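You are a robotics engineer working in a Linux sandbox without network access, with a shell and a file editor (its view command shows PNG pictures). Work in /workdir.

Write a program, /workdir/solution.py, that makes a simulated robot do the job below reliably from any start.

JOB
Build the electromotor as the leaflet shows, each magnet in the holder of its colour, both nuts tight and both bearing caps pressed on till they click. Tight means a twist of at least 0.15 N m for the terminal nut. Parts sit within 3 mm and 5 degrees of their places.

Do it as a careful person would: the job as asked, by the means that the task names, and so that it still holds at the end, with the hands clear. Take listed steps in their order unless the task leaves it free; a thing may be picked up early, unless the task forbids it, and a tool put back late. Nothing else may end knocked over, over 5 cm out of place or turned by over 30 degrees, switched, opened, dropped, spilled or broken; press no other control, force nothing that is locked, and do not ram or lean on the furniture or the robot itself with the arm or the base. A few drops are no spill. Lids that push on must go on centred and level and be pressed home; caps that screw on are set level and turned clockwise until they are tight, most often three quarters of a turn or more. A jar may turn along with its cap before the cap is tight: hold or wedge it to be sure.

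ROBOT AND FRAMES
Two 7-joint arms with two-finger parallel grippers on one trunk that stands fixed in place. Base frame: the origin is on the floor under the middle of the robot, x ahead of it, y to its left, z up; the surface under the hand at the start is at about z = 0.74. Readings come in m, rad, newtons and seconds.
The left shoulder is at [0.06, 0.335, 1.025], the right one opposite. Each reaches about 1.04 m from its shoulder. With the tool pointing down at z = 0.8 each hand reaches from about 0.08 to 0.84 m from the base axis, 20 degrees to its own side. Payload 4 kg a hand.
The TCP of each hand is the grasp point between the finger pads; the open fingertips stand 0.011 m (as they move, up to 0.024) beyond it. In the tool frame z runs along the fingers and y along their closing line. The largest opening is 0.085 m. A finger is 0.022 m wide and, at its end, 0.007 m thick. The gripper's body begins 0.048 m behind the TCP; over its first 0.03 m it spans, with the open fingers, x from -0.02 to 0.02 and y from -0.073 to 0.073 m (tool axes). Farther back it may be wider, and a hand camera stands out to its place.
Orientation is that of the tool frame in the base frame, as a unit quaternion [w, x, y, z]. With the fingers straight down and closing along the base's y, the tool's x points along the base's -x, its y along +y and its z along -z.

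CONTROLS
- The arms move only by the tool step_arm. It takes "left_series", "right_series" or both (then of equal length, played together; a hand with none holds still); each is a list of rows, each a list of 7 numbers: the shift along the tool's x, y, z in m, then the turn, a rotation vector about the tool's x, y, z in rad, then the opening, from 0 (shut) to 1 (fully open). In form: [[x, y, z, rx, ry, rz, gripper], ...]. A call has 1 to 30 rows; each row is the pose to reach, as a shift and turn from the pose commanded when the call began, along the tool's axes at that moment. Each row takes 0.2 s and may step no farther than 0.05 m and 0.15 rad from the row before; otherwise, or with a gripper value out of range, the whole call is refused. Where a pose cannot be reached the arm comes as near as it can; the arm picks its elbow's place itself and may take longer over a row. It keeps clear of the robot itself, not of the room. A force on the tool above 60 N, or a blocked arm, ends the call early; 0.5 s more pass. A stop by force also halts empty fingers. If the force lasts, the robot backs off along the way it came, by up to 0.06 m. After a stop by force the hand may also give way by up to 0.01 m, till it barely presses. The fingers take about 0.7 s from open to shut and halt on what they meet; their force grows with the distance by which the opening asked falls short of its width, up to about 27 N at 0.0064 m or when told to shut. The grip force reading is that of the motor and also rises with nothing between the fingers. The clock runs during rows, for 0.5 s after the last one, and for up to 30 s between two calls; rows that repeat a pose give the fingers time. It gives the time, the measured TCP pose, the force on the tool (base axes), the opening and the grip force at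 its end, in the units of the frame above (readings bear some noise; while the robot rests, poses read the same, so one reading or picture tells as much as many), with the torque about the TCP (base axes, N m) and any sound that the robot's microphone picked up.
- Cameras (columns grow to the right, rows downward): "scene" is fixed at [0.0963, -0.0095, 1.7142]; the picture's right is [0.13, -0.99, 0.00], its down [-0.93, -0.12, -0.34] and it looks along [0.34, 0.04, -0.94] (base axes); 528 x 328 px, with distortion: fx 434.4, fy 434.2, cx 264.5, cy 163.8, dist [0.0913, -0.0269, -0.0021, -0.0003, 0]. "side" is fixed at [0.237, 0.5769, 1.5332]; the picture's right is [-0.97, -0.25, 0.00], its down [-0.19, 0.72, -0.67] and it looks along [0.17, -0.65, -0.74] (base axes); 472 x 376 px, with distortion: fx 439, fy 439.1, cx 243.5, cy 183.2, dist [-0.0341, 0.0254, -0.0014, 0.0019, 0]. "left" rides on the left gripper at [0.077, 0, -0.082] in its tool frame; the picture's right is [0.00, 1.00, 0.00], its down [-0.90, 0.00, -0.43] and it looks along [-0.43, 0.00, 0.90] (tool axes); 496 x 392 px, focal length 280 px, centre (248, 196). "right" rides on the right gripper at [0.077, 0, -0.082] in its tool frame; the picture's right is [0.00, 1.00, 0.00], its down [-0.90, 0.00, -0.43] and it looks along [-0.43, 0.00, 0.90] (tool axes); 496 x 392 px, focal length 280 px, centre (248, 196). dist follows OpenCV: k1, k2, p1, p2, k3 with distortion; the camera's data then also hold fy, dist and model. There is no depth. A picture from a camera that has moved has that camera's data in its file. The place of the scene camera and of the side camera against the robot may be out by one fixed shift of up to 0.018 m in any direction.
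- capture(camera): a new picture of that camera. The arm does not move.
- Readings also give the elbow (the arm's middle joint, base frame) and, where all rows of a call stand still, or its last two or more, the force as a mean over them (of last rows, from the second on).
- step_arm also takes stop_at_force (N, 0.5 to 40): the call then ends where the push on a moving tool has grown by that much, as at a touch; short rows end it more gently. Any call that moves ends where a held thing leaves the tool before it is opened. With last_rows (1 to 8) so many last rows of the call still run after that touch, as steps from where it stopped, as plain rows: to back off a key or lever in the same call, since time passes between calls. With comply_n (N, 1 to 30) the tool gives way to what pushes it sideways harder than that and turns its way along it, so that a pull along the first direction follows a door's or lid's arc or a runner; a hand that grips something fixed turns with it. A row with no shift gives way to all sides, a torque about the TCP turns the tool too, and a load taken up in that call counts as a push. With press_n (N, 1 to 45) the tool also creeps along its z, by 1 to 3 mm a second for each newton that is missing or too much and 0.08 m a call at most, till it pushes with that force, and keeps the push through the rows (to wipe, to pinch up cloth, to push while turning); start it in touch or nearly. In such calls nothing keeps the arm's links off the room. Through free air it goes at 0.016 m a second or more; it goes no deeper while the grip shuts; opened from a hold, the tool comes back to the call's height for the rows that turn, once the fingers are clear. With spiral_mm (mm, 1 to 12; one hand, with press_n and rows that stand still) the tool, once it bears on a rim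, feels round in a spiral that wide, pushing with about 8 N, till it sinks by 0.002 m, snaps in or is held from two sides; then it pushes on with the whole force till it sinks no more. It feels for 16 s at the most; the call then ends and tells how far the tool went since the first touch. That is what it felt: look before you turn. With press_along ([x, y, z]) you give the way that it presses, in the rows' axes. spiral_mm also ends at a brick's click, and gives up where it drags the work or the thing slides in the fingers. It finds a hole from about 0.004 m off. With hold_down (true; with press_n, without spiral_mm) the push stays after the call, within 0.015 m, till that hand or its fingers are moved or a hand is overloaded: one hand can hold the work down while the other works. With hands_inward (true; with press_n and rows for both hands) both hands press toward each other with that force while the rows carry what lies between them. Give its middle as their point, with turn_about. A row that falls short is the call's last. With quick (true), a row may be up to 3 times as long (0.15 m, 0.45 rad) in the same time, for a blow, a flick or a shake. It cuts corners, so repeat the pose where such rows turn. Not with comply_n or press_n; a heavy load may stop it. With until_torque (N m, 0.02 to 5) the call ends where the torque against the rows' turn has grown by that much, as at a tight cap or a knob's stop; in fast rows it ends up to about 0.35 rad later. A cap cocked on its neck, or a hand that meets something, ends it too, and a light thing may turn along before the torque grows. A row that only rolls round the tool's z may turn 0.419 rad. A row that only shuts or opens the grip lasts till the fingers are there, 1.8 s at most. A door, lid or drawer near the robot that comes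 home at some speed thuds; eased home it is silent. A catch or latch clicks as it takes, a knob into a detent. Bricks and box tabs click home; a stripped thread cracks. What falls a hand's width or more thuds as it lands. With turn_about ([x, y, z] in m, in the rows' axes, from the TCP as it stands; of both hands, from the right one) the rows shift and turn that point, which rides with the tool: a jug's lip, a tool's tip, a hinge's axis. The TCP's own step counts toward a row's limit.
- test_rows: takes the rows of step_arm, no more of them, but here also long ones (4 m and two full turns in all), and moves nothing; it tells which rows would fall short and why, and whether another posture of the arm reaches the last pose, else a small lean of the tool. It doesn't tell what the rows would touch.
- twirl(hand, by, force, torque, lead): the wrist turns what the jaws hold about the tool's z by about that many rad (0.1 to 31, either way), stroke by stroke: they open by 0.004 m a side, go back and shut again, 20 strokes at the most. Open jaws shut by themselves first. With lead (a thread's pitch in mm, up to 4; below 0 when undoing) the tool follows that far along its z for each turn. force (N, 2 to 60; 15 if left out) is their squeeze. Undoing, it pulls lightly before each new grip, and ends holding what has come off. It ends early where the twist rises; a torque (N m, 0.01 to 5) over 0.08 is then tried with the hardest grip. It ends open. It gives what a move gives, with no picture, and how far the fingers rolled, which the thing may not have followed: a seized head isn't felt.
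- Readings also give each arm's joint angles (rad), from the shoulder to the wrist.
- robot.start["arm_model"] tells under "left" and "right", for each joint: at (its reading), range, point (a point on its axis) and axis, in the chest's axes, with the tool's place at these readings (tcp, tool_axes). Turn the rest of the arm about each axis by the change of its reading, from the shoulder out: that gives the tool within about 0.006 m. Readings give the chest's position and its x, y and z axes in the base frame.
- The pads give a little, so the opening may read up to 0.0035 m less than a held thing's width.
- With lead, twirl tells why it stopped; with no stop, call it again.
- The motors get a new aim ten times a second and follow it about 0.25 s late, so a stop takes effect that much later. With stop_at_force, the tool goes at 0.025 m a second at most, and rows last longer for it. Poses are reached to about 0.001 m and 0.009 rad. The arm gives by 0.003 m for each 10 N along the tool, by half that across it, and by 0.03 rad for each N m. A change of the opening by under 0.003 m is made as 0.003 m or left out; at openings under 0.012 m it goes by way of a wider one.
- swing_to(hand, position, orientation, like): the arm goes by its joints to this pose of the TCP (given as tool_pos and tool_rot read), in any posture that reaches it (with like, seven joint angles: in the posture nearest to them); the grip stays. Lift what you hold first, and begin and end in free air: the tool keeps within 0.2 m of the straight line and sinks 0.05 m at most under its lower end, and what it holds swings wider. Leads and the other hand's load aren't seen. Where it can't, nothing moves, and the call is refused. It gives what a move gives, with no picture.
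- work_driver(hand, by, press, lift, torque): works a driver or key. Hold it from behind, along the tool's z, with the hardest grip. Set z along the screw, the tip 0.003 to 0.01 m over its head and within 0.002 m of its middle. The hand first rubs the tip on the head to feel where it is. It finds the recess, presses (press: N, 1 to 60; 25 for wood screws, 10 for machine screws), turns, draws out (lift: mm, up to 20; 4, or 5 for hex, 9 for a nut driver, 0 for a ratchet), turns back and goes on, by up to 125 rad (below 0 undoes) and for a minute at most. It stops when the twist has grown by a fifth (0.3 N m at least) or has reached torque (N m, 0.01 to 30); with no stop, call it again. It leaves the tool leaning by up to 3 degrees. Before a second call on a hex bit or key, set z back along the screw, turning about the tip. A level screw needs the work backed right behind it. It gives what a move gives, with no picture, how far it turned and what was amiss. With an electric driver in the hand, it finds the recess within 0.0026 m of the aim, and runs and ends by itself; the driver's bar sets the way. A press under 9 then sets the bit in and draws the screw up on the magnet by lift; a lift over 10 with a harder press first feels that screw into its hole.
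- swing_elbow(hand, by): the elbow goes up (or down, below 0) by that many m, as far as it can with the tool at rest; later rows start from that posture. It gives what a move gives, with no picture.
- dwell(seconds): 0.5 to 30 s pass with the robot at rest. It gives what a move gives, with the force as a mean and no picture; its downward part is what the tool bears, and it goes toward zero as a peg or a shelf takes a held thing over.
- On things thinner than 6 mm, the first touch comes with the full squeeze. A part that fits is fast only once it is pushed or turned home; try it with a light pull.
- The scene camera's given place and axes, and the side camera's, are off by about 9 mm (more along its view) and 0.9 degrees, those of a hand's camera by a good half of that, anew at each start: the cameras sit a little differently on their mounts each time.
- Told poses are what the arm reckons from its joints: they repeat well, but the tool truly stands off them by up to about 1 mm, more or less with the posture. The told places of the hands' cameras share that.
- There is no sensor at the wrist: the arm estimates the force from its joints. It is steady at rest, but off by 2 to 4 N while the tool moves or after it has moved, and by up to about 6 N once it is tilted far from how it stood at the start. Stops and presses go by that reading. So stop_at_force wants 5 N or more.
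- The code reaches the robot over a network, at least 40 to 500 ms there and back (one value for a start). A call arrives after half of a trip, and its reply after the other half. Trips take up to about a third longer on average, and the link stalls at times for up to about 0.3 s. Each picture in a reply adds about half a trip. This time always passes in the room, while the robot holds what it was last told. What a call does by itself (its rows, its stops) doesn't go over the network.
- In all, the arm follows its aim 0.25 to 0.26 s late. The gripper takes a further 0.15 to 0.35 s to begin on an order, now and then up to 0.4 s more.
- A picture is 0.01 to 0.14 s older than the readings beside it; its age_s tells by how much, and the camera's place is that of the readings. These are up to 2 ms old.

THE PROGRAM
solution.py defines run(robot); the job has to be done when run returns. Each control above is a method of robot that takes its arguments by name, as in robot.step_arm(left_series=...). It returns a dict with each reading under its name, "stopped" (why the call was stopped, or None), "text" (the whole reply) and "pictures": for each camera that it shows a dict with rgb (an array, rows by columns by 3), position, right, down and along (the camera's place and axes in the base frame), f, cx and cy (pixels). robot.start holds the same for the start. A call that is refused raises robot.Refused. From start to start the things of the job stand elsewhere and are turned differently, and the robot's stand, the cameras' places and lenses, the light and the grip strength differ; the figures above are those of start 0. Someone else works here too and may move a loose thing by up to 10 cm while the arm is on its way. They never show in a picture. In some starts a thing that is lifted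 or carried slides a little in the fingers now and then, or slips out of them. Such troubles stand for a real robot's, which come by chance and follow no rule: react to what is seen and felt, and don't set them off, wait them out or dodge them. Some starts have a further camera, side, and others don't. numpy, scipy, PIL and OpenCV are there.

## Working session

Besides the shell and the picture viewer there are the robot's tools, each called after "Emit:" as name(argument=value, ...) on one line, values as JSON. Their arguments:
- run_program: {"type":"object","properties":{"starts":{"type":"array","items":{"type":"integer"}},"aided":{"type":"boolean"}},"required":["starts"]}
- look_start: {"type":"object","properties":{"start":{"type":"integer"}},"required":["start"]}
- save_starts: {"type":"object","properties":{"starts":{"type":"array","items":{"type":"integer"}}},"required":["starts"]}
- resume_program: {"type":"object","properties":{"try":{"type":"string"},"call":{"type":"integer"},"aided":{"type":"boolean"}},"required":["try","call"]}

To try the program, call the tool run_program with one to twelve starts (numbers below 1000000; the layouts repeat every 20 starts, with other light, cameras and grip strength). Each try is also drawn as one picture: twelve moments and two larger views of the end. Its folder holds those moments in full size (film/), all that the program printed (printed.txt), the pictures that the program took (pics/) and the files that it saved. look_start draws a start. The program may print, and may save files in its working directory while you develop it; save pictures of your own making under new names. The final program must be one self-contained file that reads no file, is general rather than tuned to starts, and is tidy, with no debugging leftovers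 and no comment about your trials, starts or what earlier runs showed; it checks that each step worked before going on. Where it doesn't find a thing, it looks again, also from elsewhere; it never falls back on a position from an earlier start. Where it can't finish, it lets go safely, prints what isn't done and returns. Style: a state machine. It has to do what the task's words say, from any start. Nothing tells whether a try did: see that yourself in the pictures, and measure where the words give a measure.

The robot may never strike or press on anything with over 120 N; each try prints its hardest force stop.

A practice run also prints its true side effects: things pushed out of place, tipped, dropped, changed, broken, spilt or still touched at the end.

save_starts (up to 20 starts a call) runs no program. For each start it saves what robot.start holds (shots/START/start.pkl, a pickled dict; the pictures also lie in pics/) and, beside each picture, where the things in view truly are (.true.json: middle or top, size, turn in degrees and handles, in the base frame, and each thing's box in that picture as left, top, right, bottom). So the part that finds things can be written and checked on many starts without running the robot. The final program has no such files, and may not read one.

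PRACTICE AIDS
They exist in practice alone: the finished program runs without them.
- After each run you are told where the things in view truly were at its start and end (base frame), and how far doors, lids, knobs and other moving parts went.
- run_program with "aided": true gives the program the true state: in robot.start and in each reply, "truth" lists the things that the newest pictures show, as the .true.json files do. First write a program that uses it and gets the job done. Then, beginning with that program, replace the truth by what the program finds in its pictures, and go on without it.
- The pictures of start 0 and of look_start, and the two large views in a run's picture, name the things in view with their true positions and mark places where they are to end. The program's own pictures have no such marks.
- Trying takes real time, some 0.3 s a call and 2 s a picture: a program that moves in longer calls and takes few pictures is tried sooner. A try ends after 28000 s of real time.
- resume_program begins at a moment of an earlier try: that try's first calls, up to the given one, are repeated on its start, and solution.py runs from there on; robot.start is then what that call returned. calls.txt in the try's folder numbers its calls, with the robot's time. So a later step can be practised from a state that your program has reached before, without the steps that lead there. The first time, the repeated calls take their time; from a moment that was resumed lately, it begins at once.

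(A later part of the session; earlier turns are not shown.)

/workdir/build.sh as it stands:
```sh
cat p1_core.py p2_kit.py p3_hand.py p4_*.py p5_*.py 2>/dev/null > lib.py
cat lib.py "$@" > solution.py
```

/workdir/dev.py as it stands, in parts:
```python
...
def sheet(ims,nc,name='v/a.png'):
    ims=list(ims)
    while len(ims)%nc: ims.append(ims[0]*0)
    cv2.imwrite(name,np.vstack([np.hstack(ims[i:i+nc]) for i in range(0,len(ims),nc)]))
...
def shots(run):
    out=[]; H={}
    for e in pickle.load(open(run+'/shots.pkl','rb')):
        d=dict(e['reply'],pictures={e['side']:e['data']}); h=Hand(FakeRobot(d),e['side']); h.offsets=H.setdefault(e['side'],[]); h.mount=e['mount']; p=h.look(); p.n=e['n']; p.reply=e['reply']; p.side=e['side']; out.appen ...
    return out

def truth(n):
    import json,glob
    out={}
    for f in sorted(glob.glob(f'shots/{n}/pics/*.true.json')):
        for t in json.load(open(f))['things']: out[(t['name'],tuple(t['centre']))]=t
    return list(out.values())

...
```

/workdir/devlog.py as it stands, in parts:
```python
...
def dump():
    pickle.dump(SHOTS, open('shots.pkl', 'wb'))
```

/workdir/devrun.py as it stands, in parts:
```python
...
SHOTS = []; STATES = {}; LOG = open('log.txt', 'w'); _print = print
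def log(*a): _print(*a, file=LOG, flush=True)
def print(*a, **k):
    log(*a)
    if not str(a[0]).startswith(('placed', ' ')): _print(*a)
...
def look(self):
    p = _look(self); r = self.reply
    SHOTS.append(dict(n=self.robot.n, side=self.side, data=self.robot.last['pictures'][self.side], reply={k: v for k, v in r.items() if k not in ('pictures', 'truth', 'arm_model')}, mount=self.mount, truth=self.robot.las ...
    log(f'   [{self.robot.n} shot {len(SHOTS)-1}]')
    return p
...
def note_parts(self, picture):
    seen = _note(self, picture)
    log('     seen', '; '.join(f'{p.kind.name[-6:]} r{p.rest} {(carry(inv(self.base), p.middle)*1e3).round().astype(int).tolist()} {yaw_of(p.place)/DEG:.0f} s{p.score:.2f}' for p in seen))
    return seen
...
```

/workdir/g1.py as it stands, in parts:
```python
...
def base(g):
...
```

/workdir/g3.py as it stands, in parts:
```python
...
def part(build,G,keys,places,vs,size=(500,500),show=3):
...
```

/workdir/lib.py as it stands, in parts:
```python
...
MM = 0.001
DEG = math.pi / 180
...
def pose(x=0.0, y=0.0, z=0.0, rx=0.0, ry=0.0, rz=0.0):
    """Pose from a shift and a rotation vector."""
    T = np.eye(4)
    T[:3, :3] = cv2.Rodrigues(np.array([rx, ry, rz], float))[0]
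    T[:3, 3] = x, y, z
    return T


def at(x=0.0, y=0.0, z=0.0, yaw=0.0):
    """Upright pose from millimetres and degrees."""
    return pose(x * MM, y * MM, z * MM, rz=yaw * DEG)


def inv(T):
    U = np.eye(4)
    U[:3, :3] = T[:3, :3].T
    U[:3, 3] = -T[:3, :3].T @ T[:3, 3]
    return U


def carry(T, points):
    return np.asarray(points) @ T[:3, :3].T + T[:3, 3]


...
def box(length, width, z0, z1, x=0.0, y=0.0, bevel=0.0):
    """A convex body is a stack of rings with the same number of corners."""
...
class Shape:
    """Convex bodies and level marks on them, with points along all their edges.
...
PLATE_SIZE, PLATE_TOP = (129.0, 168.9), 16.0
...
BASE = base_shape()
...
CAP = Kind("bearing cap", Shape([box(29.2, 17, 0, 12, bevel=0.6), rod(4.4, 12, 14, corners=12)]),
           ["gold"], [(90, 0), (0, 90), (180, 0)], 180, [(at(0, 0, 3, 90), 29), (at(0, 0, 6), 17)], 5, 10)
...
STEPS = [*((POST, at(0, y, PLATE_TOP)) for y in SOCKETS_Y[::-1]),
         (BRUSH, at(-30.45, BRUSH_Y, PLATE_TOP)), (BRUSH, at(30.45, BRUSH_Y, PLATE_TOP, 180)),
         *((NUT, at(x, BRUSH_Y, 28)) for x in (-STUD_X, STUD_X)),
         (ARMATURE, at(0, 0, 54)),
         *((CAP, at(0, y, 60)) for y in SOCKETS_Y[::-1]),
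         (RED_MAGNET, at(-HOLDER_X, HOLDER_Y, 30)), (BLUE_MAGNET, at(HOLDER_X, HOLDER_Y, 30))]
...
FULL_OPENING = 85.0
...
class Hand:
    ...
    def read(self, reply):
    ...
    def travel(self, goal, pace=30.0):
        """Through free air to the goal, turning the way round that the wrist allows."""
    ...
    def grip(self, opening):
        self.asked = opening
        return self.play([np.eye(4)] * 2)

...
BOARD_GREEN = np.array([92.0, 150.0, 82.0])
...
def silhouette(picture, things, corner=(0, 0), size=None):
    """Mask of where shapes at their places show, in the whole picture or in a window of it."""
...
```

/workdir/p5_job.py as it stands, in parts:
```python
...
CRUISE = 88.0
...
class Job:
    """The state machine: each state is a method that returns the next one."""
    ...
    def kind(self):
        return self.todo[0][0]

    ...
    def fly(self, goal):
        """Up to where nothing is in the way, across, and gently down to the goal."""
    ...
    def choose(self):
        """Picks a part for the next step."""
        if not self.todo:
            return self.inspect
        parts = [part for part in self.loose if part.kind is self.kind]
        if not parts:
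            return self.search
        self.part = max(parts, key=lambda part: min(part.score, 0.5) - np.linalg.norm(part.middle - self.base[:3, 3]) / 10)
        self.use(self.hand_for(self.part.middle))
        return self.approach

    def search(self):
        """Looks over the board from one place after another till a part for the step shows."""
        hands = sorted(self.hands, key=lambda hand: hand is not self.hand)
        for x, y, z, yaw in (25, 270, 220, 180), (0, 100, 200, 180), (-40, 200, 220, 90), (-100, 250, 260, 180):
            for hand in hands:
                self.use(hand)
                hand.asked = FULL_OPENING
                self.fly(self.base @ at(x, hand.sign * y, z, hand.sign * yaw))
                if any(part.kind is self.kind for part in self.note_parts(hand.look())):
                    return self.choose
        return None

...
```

```bash
cd /workdir && cat devrun.py mkres.py an.py dev.py sv2.py; cat runs/022_start0/printed.txt | cut -c1-400 | head -30
```

```text
# ======== dev only
import pickle, sys, time, traceback
np.set_printoptions(precision=2, suppress=True, linewidth=200)
U = np.array([1e3, 1e3, 1e3, 57.3, 57.3, 57.3])
SHOTS = []; STATES = {}; LOG = open('log.txt', 'w'); _print = print
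def log(*a): _print(*a, file=LOG, flush=True)
def print(*a, **k):
    log(*a)
    if not str(a[0]).startswith(('placed', ' ')): _print(*a)
T0 = time.time()
class Guard(BaseException): pass
class Spy:
    def __init__(s, robot):
        s._r = robot; s.start = robot.start; s.Refused = robot.Refused; s.n = 0; s.last = robot.start; s.t = robot.start.get('t', 0)
    def __getattr__(s, name):
        f = getattr(s._r, name)
        def call(**kw):
            if time.time() - T0 > 1200 or s.n > 1200: raise Guard()
            r = f(**kw); s.n += 1; s.last = r; s.t = r.get('t', s.t)
            extra = [l for l in r['text'].split('\n') if not l.startswith(('t:', 'left_', 'right_', 'chest', 'left joints', 'right joints'))]
            extra = [l for l in extra if not l.startswith('stops so far')]
            if name != 'capture' and (extra or r.get('stopped')):
                log(f'   [{s.n} {name} t={s.t}]', ' | '.join(extra)[:300])
            return r
        return call
_look = Hand.look
def look(self):
    p = _look(self); r = self.reply
    SHOTS.append(dict(n=self.robot.n, side=self.side, data=self.robot.last['pictures'][self.side], reply={k: v for k, v in r.items() if k not in ('pictures', 'truth', 'arm_model')}, mount=self.mount, truth=self.robot.last.get('truth'), job=snapshot()))
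    log(f'   [{self.robot.n} shot {len(SHOTS)-1}]')
    return p
Hand.look = look
_refine = refine
def refine(pictures, shape, place, spread, others=(), reaches=(4, 3, 2, 1.5), slide=0, axes=None):
    out = _refine(pictures, shape, place, spread, others, reaches, slide, axes)
    who = sys._getframe(1).f_code.co_name
    if who not in ('match_blob', 'find_base', 'follow', '<listcomp>', 'find'):
        log(f'     refine {who} {"base" if shape is BASE else "part"} moved', unpack(inv(place) @ out[0]) * U, round(out[1], 2))
    return out
_find = Imprint.find
def find(self, picture, held):
    out = _find(self, picture, held)
    log('     in hand', (carry(out[0], self.middle) - carry(held, self.middle)) * 1e3, unpack(out[0] @ inv(held))[3:] / DEG, round(out[1], 2))
    return out
Imprint.find = find
_press = Hand.press
def press(self, force, rows=8, **o):
    r = _press(self, force, rows, **o)
    if JOB.held is not None and JOB.seat is not None: log(f'     press {force} {o}', unpack(inv(JOB.base @ JOB.seat) @ self.pose @ JOB.held) * U, 'F', self.force, 'open', self.opening)
    return r
Hand.press = press
_note = Job.note_parts
def note_parts(self, picture):
    seen = _note(self, picture)
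    log('     seen', '; '.join(f'{p.kind.name[-6:]} r{p.rest} {(carry(inv(self.base), p.middle)*1e3).round().astype(int).tolist()} {yaw_of(p.place)/DEG:.0f} s{p.score:.2f}' for p in seen))
    return seen
Job.note_parts = note_parts
def enc(v):
    if isinstance(v, Kind): return ('K', KINDS.index(v))
    if isinstance(v, Shape): return ('S', [k.stand for k in KINDS].index(v))
    if isinstance(v, Part): return ('P', id(v), KINDS.index(v.kind), v.place, v.rest, v.score)
    if isinstance(v, Hand): return ('H', v.side)
    if isinstance(v, list): return ('L', [enc(x) for x in v])
    if isinstance(v, tuple): return ('T', [enc(x) for x in v])
    if isinstance(v, Picture): return ('V', None)
    if isinstance(v, Imprint): return ('I', vars(v))
    return ('V', v)
def dec(e, job, memo):
    k = e[0]
    if k == 'K': return KINDS[e[1]]
    if k == 'S': return KINDS[e[1]].stand
    if k == 'P': return memo.setdefault(e[1], Part(KINDS[e[2]], *e[3:]))
    if k == 'I':
        o = Imprint.__new__(Imprint); vars(o).update(e[1]); return o
    if k == 'H': return job.hands[e[1] == 'right']
    if k == 'L': return [dec(x, job, memo) for x in e[1]]
    if k == 'T': return tuple(dec(x, job, memo) for x in e[1])
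    return e[1]
def snapshot():
    return dict(job={k: enc(v) for k, v in vars(JOB).items() if k not in ('robot', 'hands', 'pictures') and not callable(v)},
                hands=[dict(mount=h.mount, asked=h.asked, offsets=list(h.offsets)) for h in JOB.hands])
def restore(job, snap):
    memo = {}
    for k, e in snap['job'].items(): setattr(job, k, dec(e, job, memo))
    for h, d in zip(job.hands, snap['hands']): vars(h).update(d)
def traced(name):
    f = getattr(Job, name)
    def state(self):
        STATES[self.robot.n] = (name, snapshot())
        h = self.hand
        log(f'{name} call {self.robot.n} t={self.robot.t} {self.todo[0][0].name if self.todo else ""} {h.side}',
            '' if self.base is None else (unpack(inv(self.base) @ h.pose) * U).round(1), f'open {h.opening:.1f} wrist {h.wrist/DEG:.0f}')
        if HOOK: 
            other = HOOK(self, name)
            if other: return other
        return f(self)
    state.__name__ = name
    setattr(Job, name, state)
for _n in 'locate calibrate choose search approach grasp align insert screw tighten click release recover inspect finish upend set_down thumb reseat'.split():
    if hasattr(Job, _n): traced(_n)
HOOK = None; RESUME = None
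def run(robot):
    global JOB
    t0 = time.time()
    try:
        JOB = Job(Spy(robot))
        if RESUME:
            name, snap = pickle.loads(RESUME); restore(JOB, snap); JOB.locate = getattr(JOB, name)
        JOB.run()
    except (Exception, Guard): print(traceback.format_exc())
    _print('robot time', JOB.robot.t, 'real', round(time.time() - t0), 'calls', JOB.robot.n)
    pickle.dump(SHOTS, open('shots.pkl', 'wb')); pickle.dump(STATES, open('states.pkl', 'wb'))
# python3 mkres.py run call [extra.py]: solution.py that resumes the job's state at that call
import sys,pickle,os
S=pickle.load(open(f'runs/{sys.argv[1]}/states.pkl','rb')); name,snap=S[int(sys.argv[2])]
extra=' '.join(sys.argv[3:])
os.system(f'sh build.sh devrun.py {extra}')
open('solution.py','a').write(f'\nRESUME = {pickle.dumps((name,snap))!r}\n'); print('resumes in',name)
# per-run summary of disturbances and margins
import sys,glob,re,numpy as np
NOM={'bearing post':[(-80,170),(-80,235)],'bearing cap':[(-10,170),(-10,235)],'blue magnet':[(70,165)],'red magnet':[(70,240)],'brush holder':[(-32,-150),(-32,-205)],'terminal nut':[(-90,-265),(-25,-265)],'armature':[(90,-198)]}
num=lambda s:np.array([float(x) for x in re.findall(r'-?\d+\.?\d*(?:e-?\d+)?',s)])
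for run in sorted(sum([glob.glob('runs/'+a+'*') for a in sys.argv[1:]],[])):
    notes=[];last='';kind='';slid=[];placed=[];spir=0;tr=[]
    for l in open(run+'/log.txt'):
        m=re.match(r'(\w+) call (\d+) t=\S+ (.*?) ?(left|right) (\[.*\])',l)
        if m:
            kind=m[3]
            if m[1]=='align' and last=='grasp':
                d=min(np.linalg.norm(num(m[5])[:2]-q) for q in NOM[kind])
                if d>10: notes.append(f'{kind} taken {d:.0f} mm off @{m[2]}')
            last=m[1]; call=m[2]
        if l.startswith('slid'): notes.append(f'{kind} {l.strip()[:50]} @{call}')
        if l.startswith('trouble'): notes.append(f'{l.strip()[9:]} @{call}')
        if 'spiral_mm' in l and 'press' in l: notes.append(f'spiral {kind} @{call}')
        if l.startswith('placed'): placed.append(num(l))
        if 'thud' in l or 'crack' in l: notes.append(l.strip()[:60])
    P=np.array(placed).reshape(-1,7)
    print(run[5:],len(P),'placed; max z %.1f tilt %.1f minsup %.2f'%(abs(P[:,2]).max(initial=0),abs(P[:,3:5]).max(initial=0),P[:,6].min(initial=1)),'|','; '.join(notes)[:600])
import pickle,sys
from lib import *
np.set_printoptions(precision=2,suppress=True,linewidth=160)
def q2R(q): return Rotation.from_quat([q[1],q[2],q[3],q[0]]).as_matrix()
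def overlay(items,sc=5,pad=15,size=None,gamma=0.75):
    """items: list of Sight (same picture)"""
    pic=items[0].picture; P=np.vstack([s.pixels for s in items]+[np.zeros((0,2))])
    if len(P)==0: P=np.array([[248,196.]])
    lo=np.maximum(P.min(0)-pad,0).astype(int); hi=np.minimum(P.max(0)+pad,pic.size).astype(int)
    if size: sc=min(size[0]/(hi-lo)[0],size[1]/(hi-lo)[1])
    im=(255*(pic.rgb[lo[1]:hi[1],lo[0]:hi[0],::-1]/255.)**gamma).astype(np.uint8)
    im=cv2.resize(im,None,fx=sc,fy=sc,interpolation=cv2.INTER_CUBIC)
    for s in items:
        s.match(2)
        for p,n,o,w in zip(s.pixels,s.normals,s.offsets,s.weights):
            q=(p-lo+0.5)*sc-0.5
            cv2.circle(im,tuple(np.rint(q*16).astype(int)),22,(255,255,0) if w>0.25 and abs(o)<1 else (255,0,255),-1,cv2.LINE_AA,4)
    if size:
        out=np.zeros((size[1],size[0],3),np.uint8); im=im[:size[1],:size[0]]; out[:im.shape[0],:im.shape[1]]=im; im=out
    return im
def sheet(ims,nc,name='v/a.png'):
    ims=list(ims)
    while len(ims)%nc: ims.append(ims[0]*0)
    cv2.imwrite(name,np.vstack([np.hstack(ims[i:i+nc]) for i in range(0,len(ims),nc)]))
from scipy.optimize import least_squares
def geomfit(build,G,keys,terms,nx,reaches=(3,2,1.5,1.5),xprior=0.05):
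    """terms(x)-> list of (pic, seen, others); x extra params (mm / mrad)"""
    G=dict(G); X=np.zeros(nx)
    mk=lambda g: build(type('G',(),g))
    for reach in reaches:
        sh=mk(G); ss=[Sight(p,sh,S,o).match(reach) for p,S,o in terms(X*1e-3)]; C={}
        def res(x):
            k=tuple(x[:len(keys)])
            if k not in C: C[k]=mk({**G,**{n:G[n]+x[j] for j,n in enumerate(keys)}})
            out=[]
            for s,(p,S,o) in zip(ss,terms((X+x[len(keys):])*1e-3)):
                e=C[k].edges[sh.edge[s.index]]
                a=p.project(carry(S,e[:,0])); b=p.project(carry(S,e[:,1])); q=s.pixels+s.normals*s.offsets[:,None]
                d=(b-a)/np.linalg.norm(b-a,axis=1,keepdims=True); out.append(((q-a)[:,0]*d[:,1]-(q-a)[:,1]*d[:,0])*np.sqrt(s.weights))
            return np.r_[np.concatenate(out),x[:len(keys)]*0.3,(X+x[len(keys):])*xprior]
        r=least_squares(res,np.zeros(len(keys)+nx),loss='cauchy',f_scale=0.4,max_nfev=8)
        G.update({k:round(G[k]+float(r.x[j]),2) for j,k in enumerate(keys)}); X=X+r.x[len(keys):]
    print('median',np.median(abs(r.fun)).round(3),G)
    return G,X*1e-3,mk(G)
class FakeRobot:
    def __init__(s,d): s.start=d
    def capture(s,camera): return s.start
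    def dwell(s,seconds): return s.start
def start_pic(n,side):
    d=pickle.load(open(f'shots/{n}/start.pkl','rb')); d.setdefault('text',''); h=Hand(FakeRobot(d),side); return h,h.look()
U=np.array([1e3,1e3,1e3,57.3,57.3,57.3])

def shots(run):
    out=[]; H={}
    for e in pickle.load(open(run+'/shots.pkl','rb')):
        d=dict(e['reply'],pictures={e['side']:e['data']}); h=Hand(FakeRobot(d),e['side']); h.offsets=H.setdefault(e['side'],[]); h.mount=e['mount']; p=h.look(); p.n=e['n']; p.reply=e['reply']; p.side=e['side']; out.append(p)
    return out

def truth(n):
    import json,glob
    out={}
    for f in sorted(glob.glob(f'shots/{n}/pics/*.true.json')):
        for t in json.load(open(f))['things']: out[(t['name'],tuple(t['centre']))]=t
    return list(out.values())

def picks(run):
    """(kind index, [hover, open, shut] shot numbers) for each grasp in a run"""
    import re
    out=[]; last=None; cur=None
    for l in open(run+'/log.txt'):
        m=re.match(r'\s+\[\d+ shot (\d+)\]',l)
        if m:
            last=int(m[1])
            if cur is not None and len(cur[1])<4: cur[1].append(last)
        elif l.startswith('grasp call'):
            cur=([i for i,k in enumerate(KINDS) if k.name in l][0],[last]); out.append(cur)
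    return out
# python3 sv2.py run:shot[:x0,y0,x1,y1] ... ncols
from dev import *
ims=[]; C={}
for a in sys.argv[1:-1]:
    f=a.split(':'); E=C.setdefault(f[0],None) or pickle.load(open(f'runs/{f[0]}/shots.pkl','rb')); C[f[0]]=E
    im=np.ascontiguousarray(E[int(f[1])]['data']['rgb'][...,::-1])
    if len(f)>2: x0,y0,x1,y1=eval(f[2]); im=im[y0:y1,x0:x1]
    sc=min(496/im.shape[1],392/im.shape[0]); im=cv2.resize(im,None,fx=sc,fy=sc,interpolation=cv2.INTER_CUBIC)[:392,:496]
    o=np.zeros((392,496,3),np.uint8); o[:im.shape[0],:im.shape[1]]=im; cv2.putText(o,f[0][-7:]+':'+f[1],(4,16),0,0.55,(255,255,255),2); ims.append(o)
sheet(ims,int(sys.argv[-1]))
0 0 {'stopped': None, 'text': 'every row is in reach', 'every row is in reach': '', 'truth': [{'name': 'bearing post', 'centre': [0.34, 0.27, 0.789], 'size': [0.012, 0.024, 0.048], 'yaw': -90.0, 'tilt': 0, 'foot_top_z': [0.765, 0.813]}, {'name': 'bearing post', 'centre': [0.34, 0.205, 0.789], 'size': [0.012, 0.024, 0.048], 'yaw': -90.0, 'tilt': 0, 'foot_top_z': [0.765, 0.813]}, {'name': 'wound arm
0 180 {'stopped': None, 'text': 'every row is in reach', 'every row is in reach': '', 'truth': [{'name': 'bearing post', 'centre': [0.34, 0.27, 0.789], 'size': [0.012, 0.024, 0.048], 'yaw': -90.0, 'tilt': 0, 'foot_top_z': [0.765, 0.813]}, {'name': 'bearing post', 'centre': [0.34, 0.205, 0.789], 'size': [0.012, 0.024, 0.048], 'yaw': -90.0, 'tilt': 0, 'foot_top_z': [0.765, 0.813]}, {'name': 'wound a
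180 0 {'stopped': None, 'text': 'left hand would fall short: row 1, 2 (row 1: joint 4 at its end (1 is at the shoulder); short by 0.021 m and 0.14 rad; no clear posture reaches the last pose from here; it does with the tool turned by [0.122, 0.192, 0.14] rad about the base axes)', 'left hand would fall short': 'row 1, 2 (row 1: joint 4 at its end (1 is at the shoulder); short by 0.021 m and 0.14 r
180 180 {'stopped': None, 'text': 'left hand would fall short: row 1, 2 (row 1: joint 4 at its end (1 is at the shoulder); short by 0.037 m and 0.977 rad; no clear posture reaches the last pose from here; it does with the tool turned by [0.122, 0.192, 0.14] rad about the base axes)', 'left hand would fall short': 'row 1, 2 (row 1: joint 4 at its end (1 is at the shoulder); short by 0.037 m and 0.9
420 240 45 ['++', '++', '++', '--', '--', '++', '++', '++']
420 240 58 ['++', '++', '++', '--', '--', '++', '++', '++']
340 150 45 ['++', '++', '++', '--', '--', '++', '++', '++']
340 150 58 ['++', '++', '++', '--', '--', '++', '++', '++']
520 330 45 ['++', '++', '++', '++', '++', '++', '++', '++']
520 330 58 ['--', '++', '++', '++', '--', '++', '++', '++']
470 0 45 ['+-', '++', '++', '++', '++', '++', '--', '--']
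470 0 58 ['--', '++', '++', '++', '++', '++', '--', '--']
```

```bash
cd /workdir && ls runs | tail -24 | tr '\n' ' '; grep -E "shot|^[a-z]+ call" runs/021_start0/log.txt | awk '/shot/{printf "%s ", $NF; next} {printf "\n%s %s %s %s ", $1,$3,$5,$6}' | tr -d ']' | grep -E "release|calibrate" | head -14; cat t15.py | head -30
```

```text
018_start4 019_start10 019_start11 019_start8 019_start9 020_start12 020_start13 020_start14 020_start15 020_start16 020_start17 020_start18 020_start19 021_start0 021_start1 021_start14 021_start19 021_start2 021_start20 021_start3 021_start5 021_start6 021_start7 022_start0 calibrate 2 bearing post 2 3 4 5 6 7 8 9 10 11 
release 41 bearing post 16 
release 58 bearing post 21 
release 77 brush holder 26 
release 95 brush holder 31 
release 144 terminal nut 36 
release 192 terminal nut 41 
release 209 armature right 46 
release 229 bearing cap 51 
release 247 bearing cap 56 
release 263 red magnet 61 
release 279 blue magnet 66 
from dev import *
COL=dict(green=(0,140,0),blue=(255,80,0),red=(0,0,255),gold=(0,220,255),black=(30,30,30),white=(255,255,255),wood=(90,120,160))
def tintmap(p):
    o=np.zeros_like(p.rgb)
    for k,m in tints_of(p).items(): o[m]=COL[k]
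    return o
if __name__=='__main__':
    ims=[]
    for run in ('021_start0','021_start3','021_start5','021_start7','021_start14','021_start19'):
        S=shots('runs/'+run); p=S[-7]
        ims+=[p.rgb[:330,50:450,::-1],tintmap(p)[:330,50:450]]
    sheet(ims,4)
```

```bash
cd /workdir && python3 sv2.py 021_start0:3 021_start0:8 021_start0:56 021_start3:4 021_start3:9 021_start3:56 3
```

```text
(no output)
```

View /workdir/v/a.png

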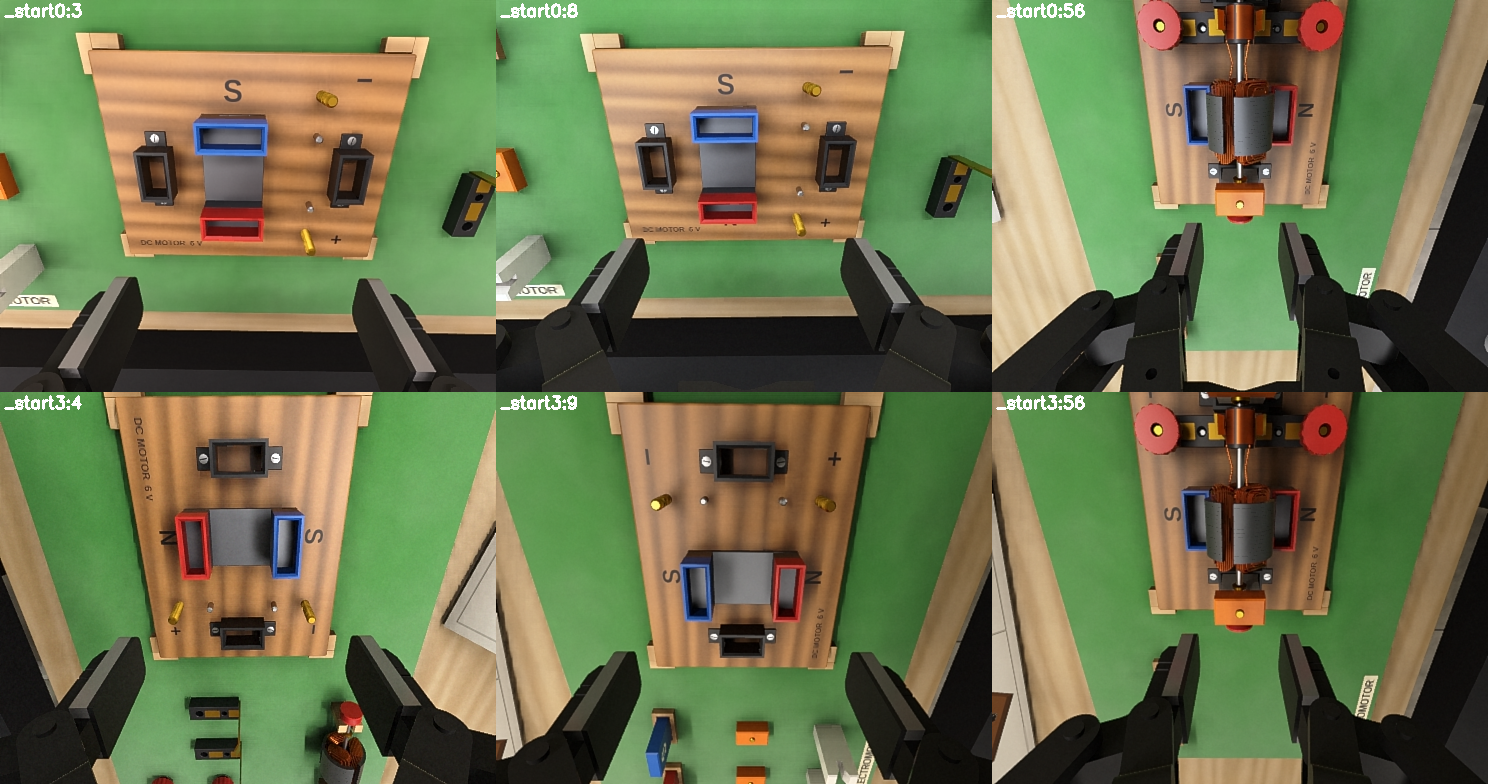

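```bash
cd /workdir && cat > t16.py <<'E'
from dev import *
import glob
def uv(p):
    r,g,b=np.moveaxis(p.smooth+8,2,0); board=p.smooth[(g>1.2*r)&(g>1.2*b)]
    r,g,b=np.moveaxis(p.smooth*BOARD_GREEN/np.median(board,0)+8,2,0); return np.log(r/g),np.log(g/b),g
PL=Shape([box(*PLATE_SIZE,1,16)]); RA=Shape(screens=[c/MM for c in []] or [box(80,150,16,45)])
for run in sorted(glob.glob('runs/02[01]_*')):
    E=pickle.load(open(run+'/shots.pkl','rb')); S=shots(run)
    out=[]
    for e,p in zip(E,S):
        j=e['job']['job']; done=j['done'][1]
        if len(done)==9 and j['held'][1] is None or len(done)==8 and j['held'][1] is None and j['imprint'][0]=='I': last=(e,p)
    for e,p in zip(E,S):
        j=e['job']['job']
        if len(j['done'][1])==8: last=(e,p)
    e,p=last; base=e['job']['job']['base'][1]; u,v,g=uv(p); k=np.ones((5,5),np.uint8)
    cap=cv2.erode(silhouette(p,[(CAP.shape,base@STEPS[8][1])]).astype(np.uint8),k)>0
    things=[(kk.shape,base@s) for kk,s in STEPS[:9]]+p.fingers+[(Shape(screens=[c.reshape(2,-1,3)/MM for c in BASE.corners[1:]]),base)]
    pl=(cv2.erode(silhouette(p,[(PL,base)]).astype(np.uint8),k)>0)&~(cv2.dilate(silhouette(p,things).astype(np.uint8),k)>0)
    q=lambda a:np.percentile(a,[3,50,97]).round(2)
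    if cap.any() and pl.any(): print(run[5:],'cap u',q(u[cap]),'v',q(v[cap]),'| plate u',q(u[pl]),'v',q(v[pl]))
E
python3 t16.py
```

```text
020_start12 cap u [0.27 0.41 0.77] v [0.65 0.73 1.33] | plate u [0.18 0.27 0.35] v [0.2  0.33 0.49]
020_start13 cap u [0.28 0.45 0.84] v [0.5  0.66 1.4 ] | plate u [0.18 0.25 0.35] v [0.2  0.31 0.44]
020_start14 cap u [0.28 0.45 0.84] v [0.5  0.66 1.4 ] | plate u [0.18 0.25 0.35] v [0.2  0.31 0.44]
020_start15 cap u [0.35 0.57 0.8 ] v [0.77 0.92 1.3 ] | plate u [0.19 0.26 0.36] v [0.23 0.34 0.47]
020_start16 cap u [0.27 0.46 0.85] v [0.55 0.7  1.45] | plate u [0.17 0.24 0.36] v [0.19 0.32 0.49]
020_start17 cap u [0.31 0.5  0.81] v [0.63 0.8  1.49] | plate u [0.19 0.27 0.38] v [0.21 0.34 0.45]
020_start18 cap u [0.27 0.44 0.88] v [0.43 0.59 1.32] | plate u [0.2  0.25 0.38] v [0.18 0.28 0.43]
020_start19 cap u [0.15 0.34 0.83] v [0.39 0.53 1.15] | plate u [0.16 0.22 0.34] v [0.2  0.29 0.46]
021_start0 cap u [0.24 0.34 0.82] v [0.41 0.54 1.31] | plate u [0.17 0.22 0.35] v [0.2  0.3  0.44]
021_start1 cap u [0.26 0.41 0.91] v [0.45 0.61 1.4 ] | plate u [0.18 0.25 0.39] v [0.18 0.29 0.46]
021_start14 cap u [0.18 0.38 0.8 ] v [0.57 0.7  1.24] | plate u [0.1  0.22 0.34] v [0.21 0.33 0.48]
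021_start19 cap u [0.23 0.33 0.85] v [0.4  0.54 1.19] | plate u [0.16 0.22 0.35] v [0.2  0.29 0.45]
021_start2 cap u [0.31 0.5  0.86] v [0.55 0.71 1.39] | plate u [0.2  0.28 0.38] v [0.17 0.29 0.45]
021_start20 cap u [0.27 0.41 0.89] v [0.44 0.61 1.31] | plate u [0.17 0.24 0.38] v [0.19 0.3  0.47]
021_start3 cap u [0.36 0.55 0.97] v [0.5  0.67 1.49] | plate u [0.23 0.3  0.42] v [0.15 0.28 0.44]
021_start5 cap u [0.28 0.48 0.91] v [0.39 0.49 1.34] | plate u [0.23 0.29 0.42] v [0.17 0.28 0.47]
021_start6 cap u [0.21 0.41 0.88] v [0.39 0.53 1.3 ] | plate u [0.2  0.26 0.4 ] v [0.17 0.28 0.44]
021_start7 cap u [0.19 0.32 0.8 ] v [0.44 0.56 1.17] | plate u [0.13 0.21 0.35] v [0.22 0.32 0.47]
```

```bash
cd /workdir && cat > t17.py <<'E'
from dev import *
import collections
for n in range(20):
    T=truth(n); b=[t for t in T if 'base' in t['name']][0]['centre']
    o=[t for t in T if not any(k in t['name'] for k in('post','armature','brush','nut','cap','magnet','base'))]
    print(n,'; '.join(f"{t['name']} {np.round((np.array(t['centre'][:2])-b[:2])*1e3).astype(int).tolist()} top{(t['centre'][2]+t['size'][2]/2-.765)*1e3:.0f} w{max(t['size'][:2])*1e3:.0f}" for t in o)[:330])
d=pickle.load(open('shots/0/start.pkl','rb')); m=d['arm_model']['left']
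print(type(m), m.keys() if hasattr(m,'keys') else len(m)); print(str(m)[:1500])
E
python3 t17.py
```

```text
0 electromotor leaflet [307, -100] top241 w420; electromotor board [5, -10] top25 w600
1 electromotor board [5, -10] top25 w600
2 electromotor board [5, -10] top25 w600
3 electromotor leaflet [312, 107] top241 w420; electromotor board [5, -10] top25 w600
4 electromotor board [5, -10] top25 w600
5 electromotor board [5, -10] top25 w600; electromotor leaflet [284, 116] top241 w420
6 electromotor board [5, -10] top25 w600; electromotor leaflet [280, 49] top241 w420
7 electromotor board [5, -10] top25 w600; electromotor leaflet [323, 69] top241 w420
8 electromotor board [5, -10] top25 w600; electromotor leaflet [319, -68] top241 w420
9 electromotor board [5, -10] top25 w600; electromotor leaflet [294, 77] top241 w420
10 electromotor board [5, -10] top25 w600
11 electromotor board [5, -10] top25 w600; electromotor leaflet [300, -40] top241 w420
12 electromotor board [5, -10] top25 w600; electromotor leaflet [307, -45] top241 w420
13 electromotor board [5, -10] top25 w600; electromotor leaflet [290, -62] top241 w420
14 electromotor board [5, -10] top25 w600; electromotor leaflet [315, 114] top241 w420
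15 electromotor board [5, -10] top25 w600; electromotor leaflet [323, -76] top241 w420
16 electromotor board [5, -10] top25 w600; electromotor leaflet [328, 8] top241 w420
17 electromotor board [5, -10] top25 w600; electromotor leaflet [320, 82] top241 w420
18 electromotor board [5, -10] top25 w600; electromotor leaflet [296, -89] top241 w420
19 electromotor board [5, -10] top25 w600; electromotor leaflet [309, -59] top241 w420
<class 'dict'> dict_keys(['at', 'range', 'point', 'axis', 'slides', 'tcp', 'tool_axes'])
{'at': [-0.02793, 0.17279, -0.45413, 1.48091, 0.07679, 1.50412, 2.71503], 'range': [[-3.05433, 3.05433], [-2.19911, 2.19911], [-3.05433, 3.05433], [0.03491, 2.53073], [-3.05433, 3.05433], [-2.04204, 2.04204], [-3.05433, 3.05433]], 'point': [[0.06, 0.33, -0.1284], [0.0599, 0.3354, 0.0], [0.0958, 0.3428, 0.2072], [0.1294, 0.338, 0.415], [0.3162, 0.2463, 0.4018], [0.4125, 0.2026, 0.3949], [0.4127, 0.2025, 0.2275]], 'axis': [[0.0, 0.0, -1.0], [-0.0279, 0.9996, 0.0], [0.1718, 0.0048, 0.9851], [0.4069, 0.9104, -0.0754], [0.909, -0.4117, -0.0654], [0.4127, 0.9109, 0.0011], [0.0016, 0.0005, -1.0]], 'slides': [False, False, False, False, False, False, False], 'tcp': [0.4129, 0.2026, 0.0854], 'tool_axes': [[-1.0, -0.0011, -0.0016], [-0.0011, 1.0, 0.0005], [0.0016, 0.0005, -1.0]]}
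```

View /workdir/start0/pics/000_side.png

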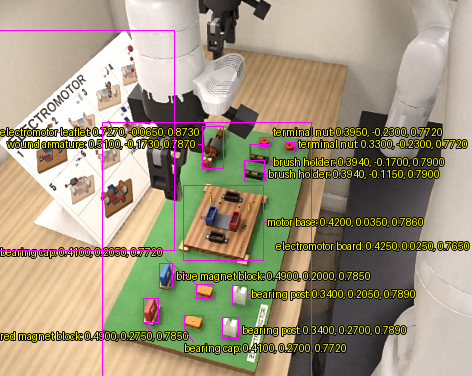

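```bash
cd /workdir && python3 -c "
from dev import *
ims=[cv2.resize(cv2.imread(f'shots/{n}/pics/000_scene.png'),(396,246)) if __import__('os').path.exists(f'shots/{n}/pics/000_scene.png') else None for n in range(20)]
if ims[0] is None:
    ims=[cv2.resize(pickle.load(open(f'shots/{n}/start.pkl','rb'))['pictures']['scene']['rgb'][...,::-1],(396,246)) for n in range(20)]
sheet(ims,4)"
```

```text
(no output)
```

View /workdir/v/a.png

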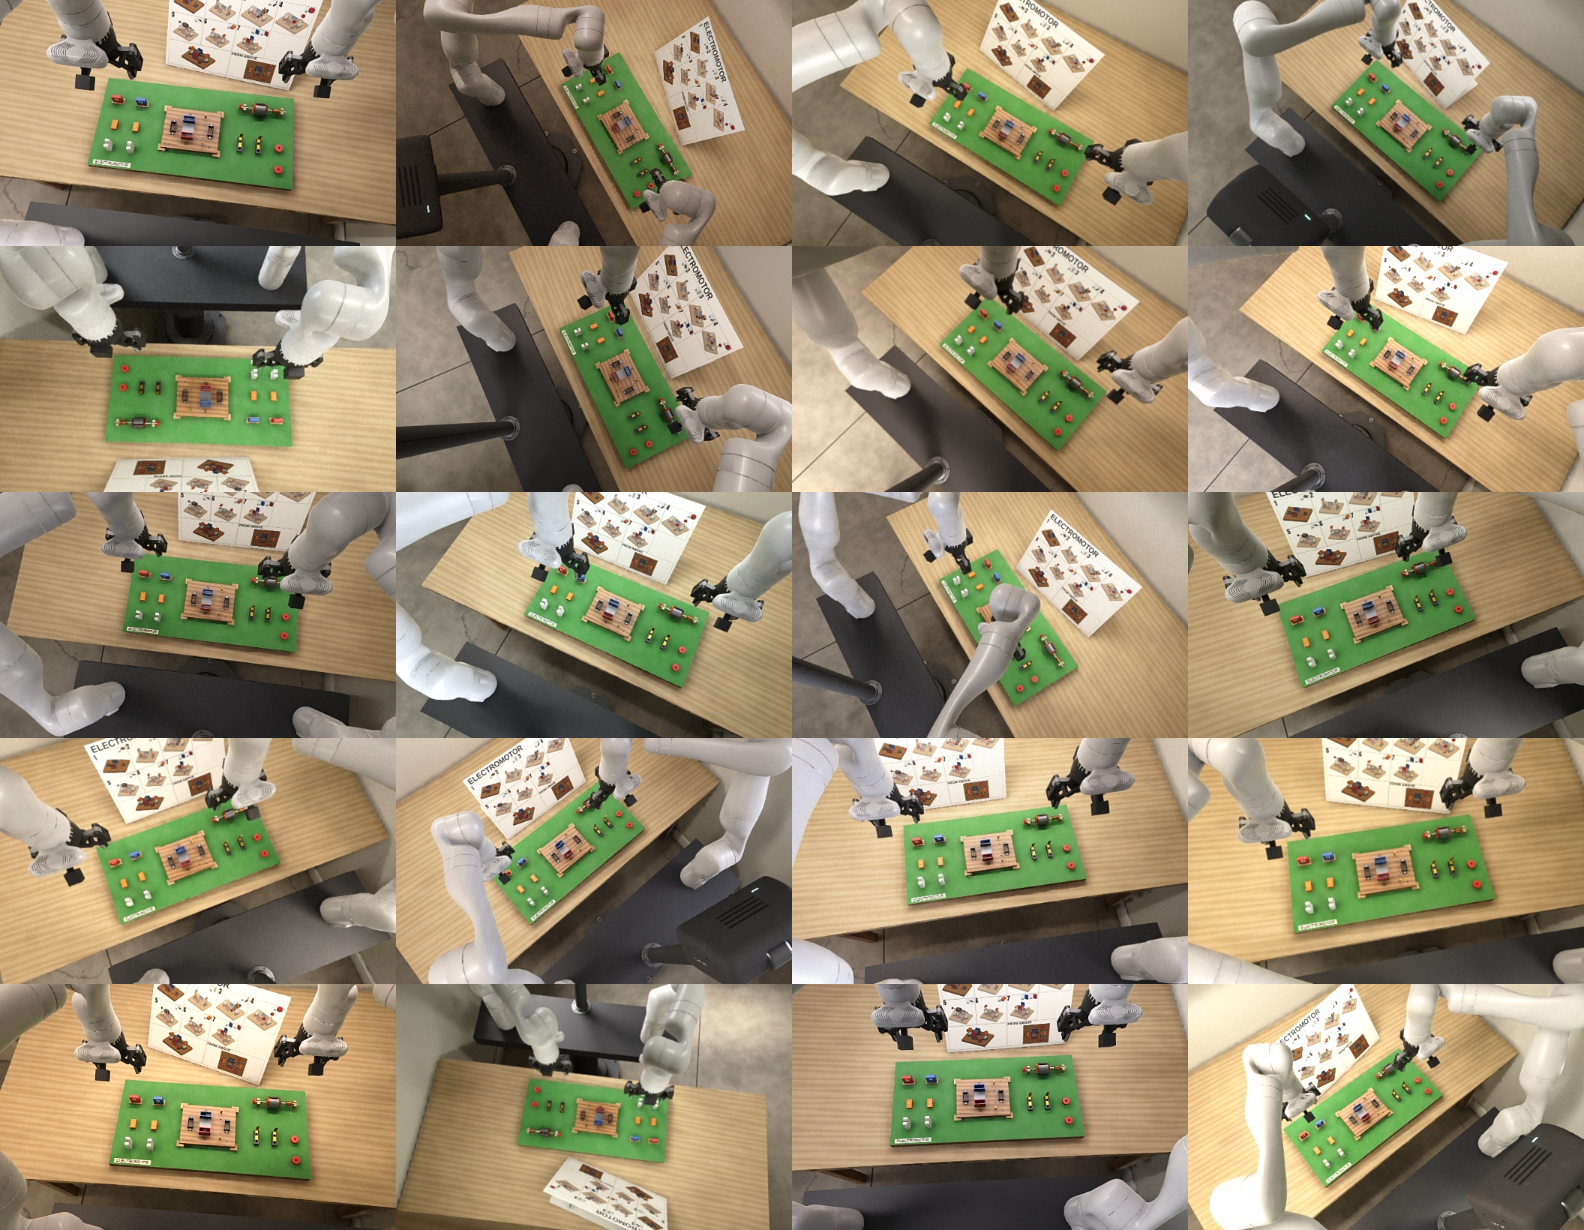

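```bash
cd /workdir && cat > x3.py <<'E'

RNG = None; DROPS = []
def hook(job, name):
    global RNG
    if name != 'align': return None
    hand = job.hand
    if RNG is None: RNG = np.random.default_rng(int(abs(job.base[1, 3]) * 1e6) % 1000)
    on_base = RNG.random() < 0.45
    here = carry(inv(job.base), hand.pose[:3, 3]) / MM
    x, y = (RNG.uniform(-40, 40), RNG.uniform(-60, 60)) if on_base else (0.6 * here[0], 0.85 * here[1])
    goal = job.base @ at(x, y, 50, 180 + RNG.uniform(-40, 40)) @ pose(rx=RNG.uniform(-.4, .4), ry=RNG.uniform(-.3, .5))
    low = min(carry(goal @ job.held, job.kind.shape.cloud)[:, 2].min(), goal[2, 3] - 0.03)
    goal[2, 3] += job.base[2, 3] + CRUISE * MM - low
    job.fly(goal); hand.grip(FULL_OPENING); job.held = None
    hand.travel(job.base @ at(x, y, 220, 180)); hand.look()
    word = {'red magnet': 'red mag', 'blue magnet': 'blue mag'}.get(job.kind.name, job.kind.name)
    ts = [t for t in job.robot.last['truth'] if word in t['name']]
    ts = [t for t in ts if not any(np.linalg.norm(np.array(t['centre'][:2]) - p[:2]) < 0.008 for p in [q.middle for q in job.loose if q.kind is job.kind] + [d[1] for d in DROPS if d[0] == job.kind.name])]
    if ts:
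        t = min(ts, key=lambda t: np.linalg.norm(np.array(t['centre'][:2]) - goal[:2, 3])); c = np.array(t['centre'])
        DROPS.append((job.kind.name, c, len(SHOTS), t))
        for yaw in (70, 180, 290):
            job.fly(pose(c[0], c[1], job.base[2, 3] + 0.1, rz=yaw * DEG)); hand.look()
        print(job.kind.name, 'base' if on_base else 'board', (carry(inv(job.base), c) / MM).round(), t['tilt'])
        pickle.dump(DROPS, open('drops.pkl', 'wb'))
    job.todo.pop(0); job.pictures = []; job.tries = 0
    return job.choose
HOOK = hook
_approach = Job.approach
def approach(self):
    if self.part.rest or self.tries > 1:
        self.todo.pop(0); self.tries = 0
        return self.choose
    return _approach(self)
Job.approach = approach
E
python3 - <<'E'
s=open('/workdir/p5_job.py').read()
s=s.replace("parts = [part for part in self.loose if part.kind is self.kind]\n        if not parts:\n            return self.search","parts = [part for part in self.loose if part.kind is self.kind and not part.rest]\n        if not parts:\n            return self.search")
s=s.replace("if any(part.kind is self.kind for part in self.note_parts(hand.look())):","if any(part.kind is self.kind and not part.rest for part in self.note_parts(hand.look())):")
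open('/workdir/p5_job.py','w').write(s)
E
sh build.sh devrun.py x3.py
```

```text
(no output)
```

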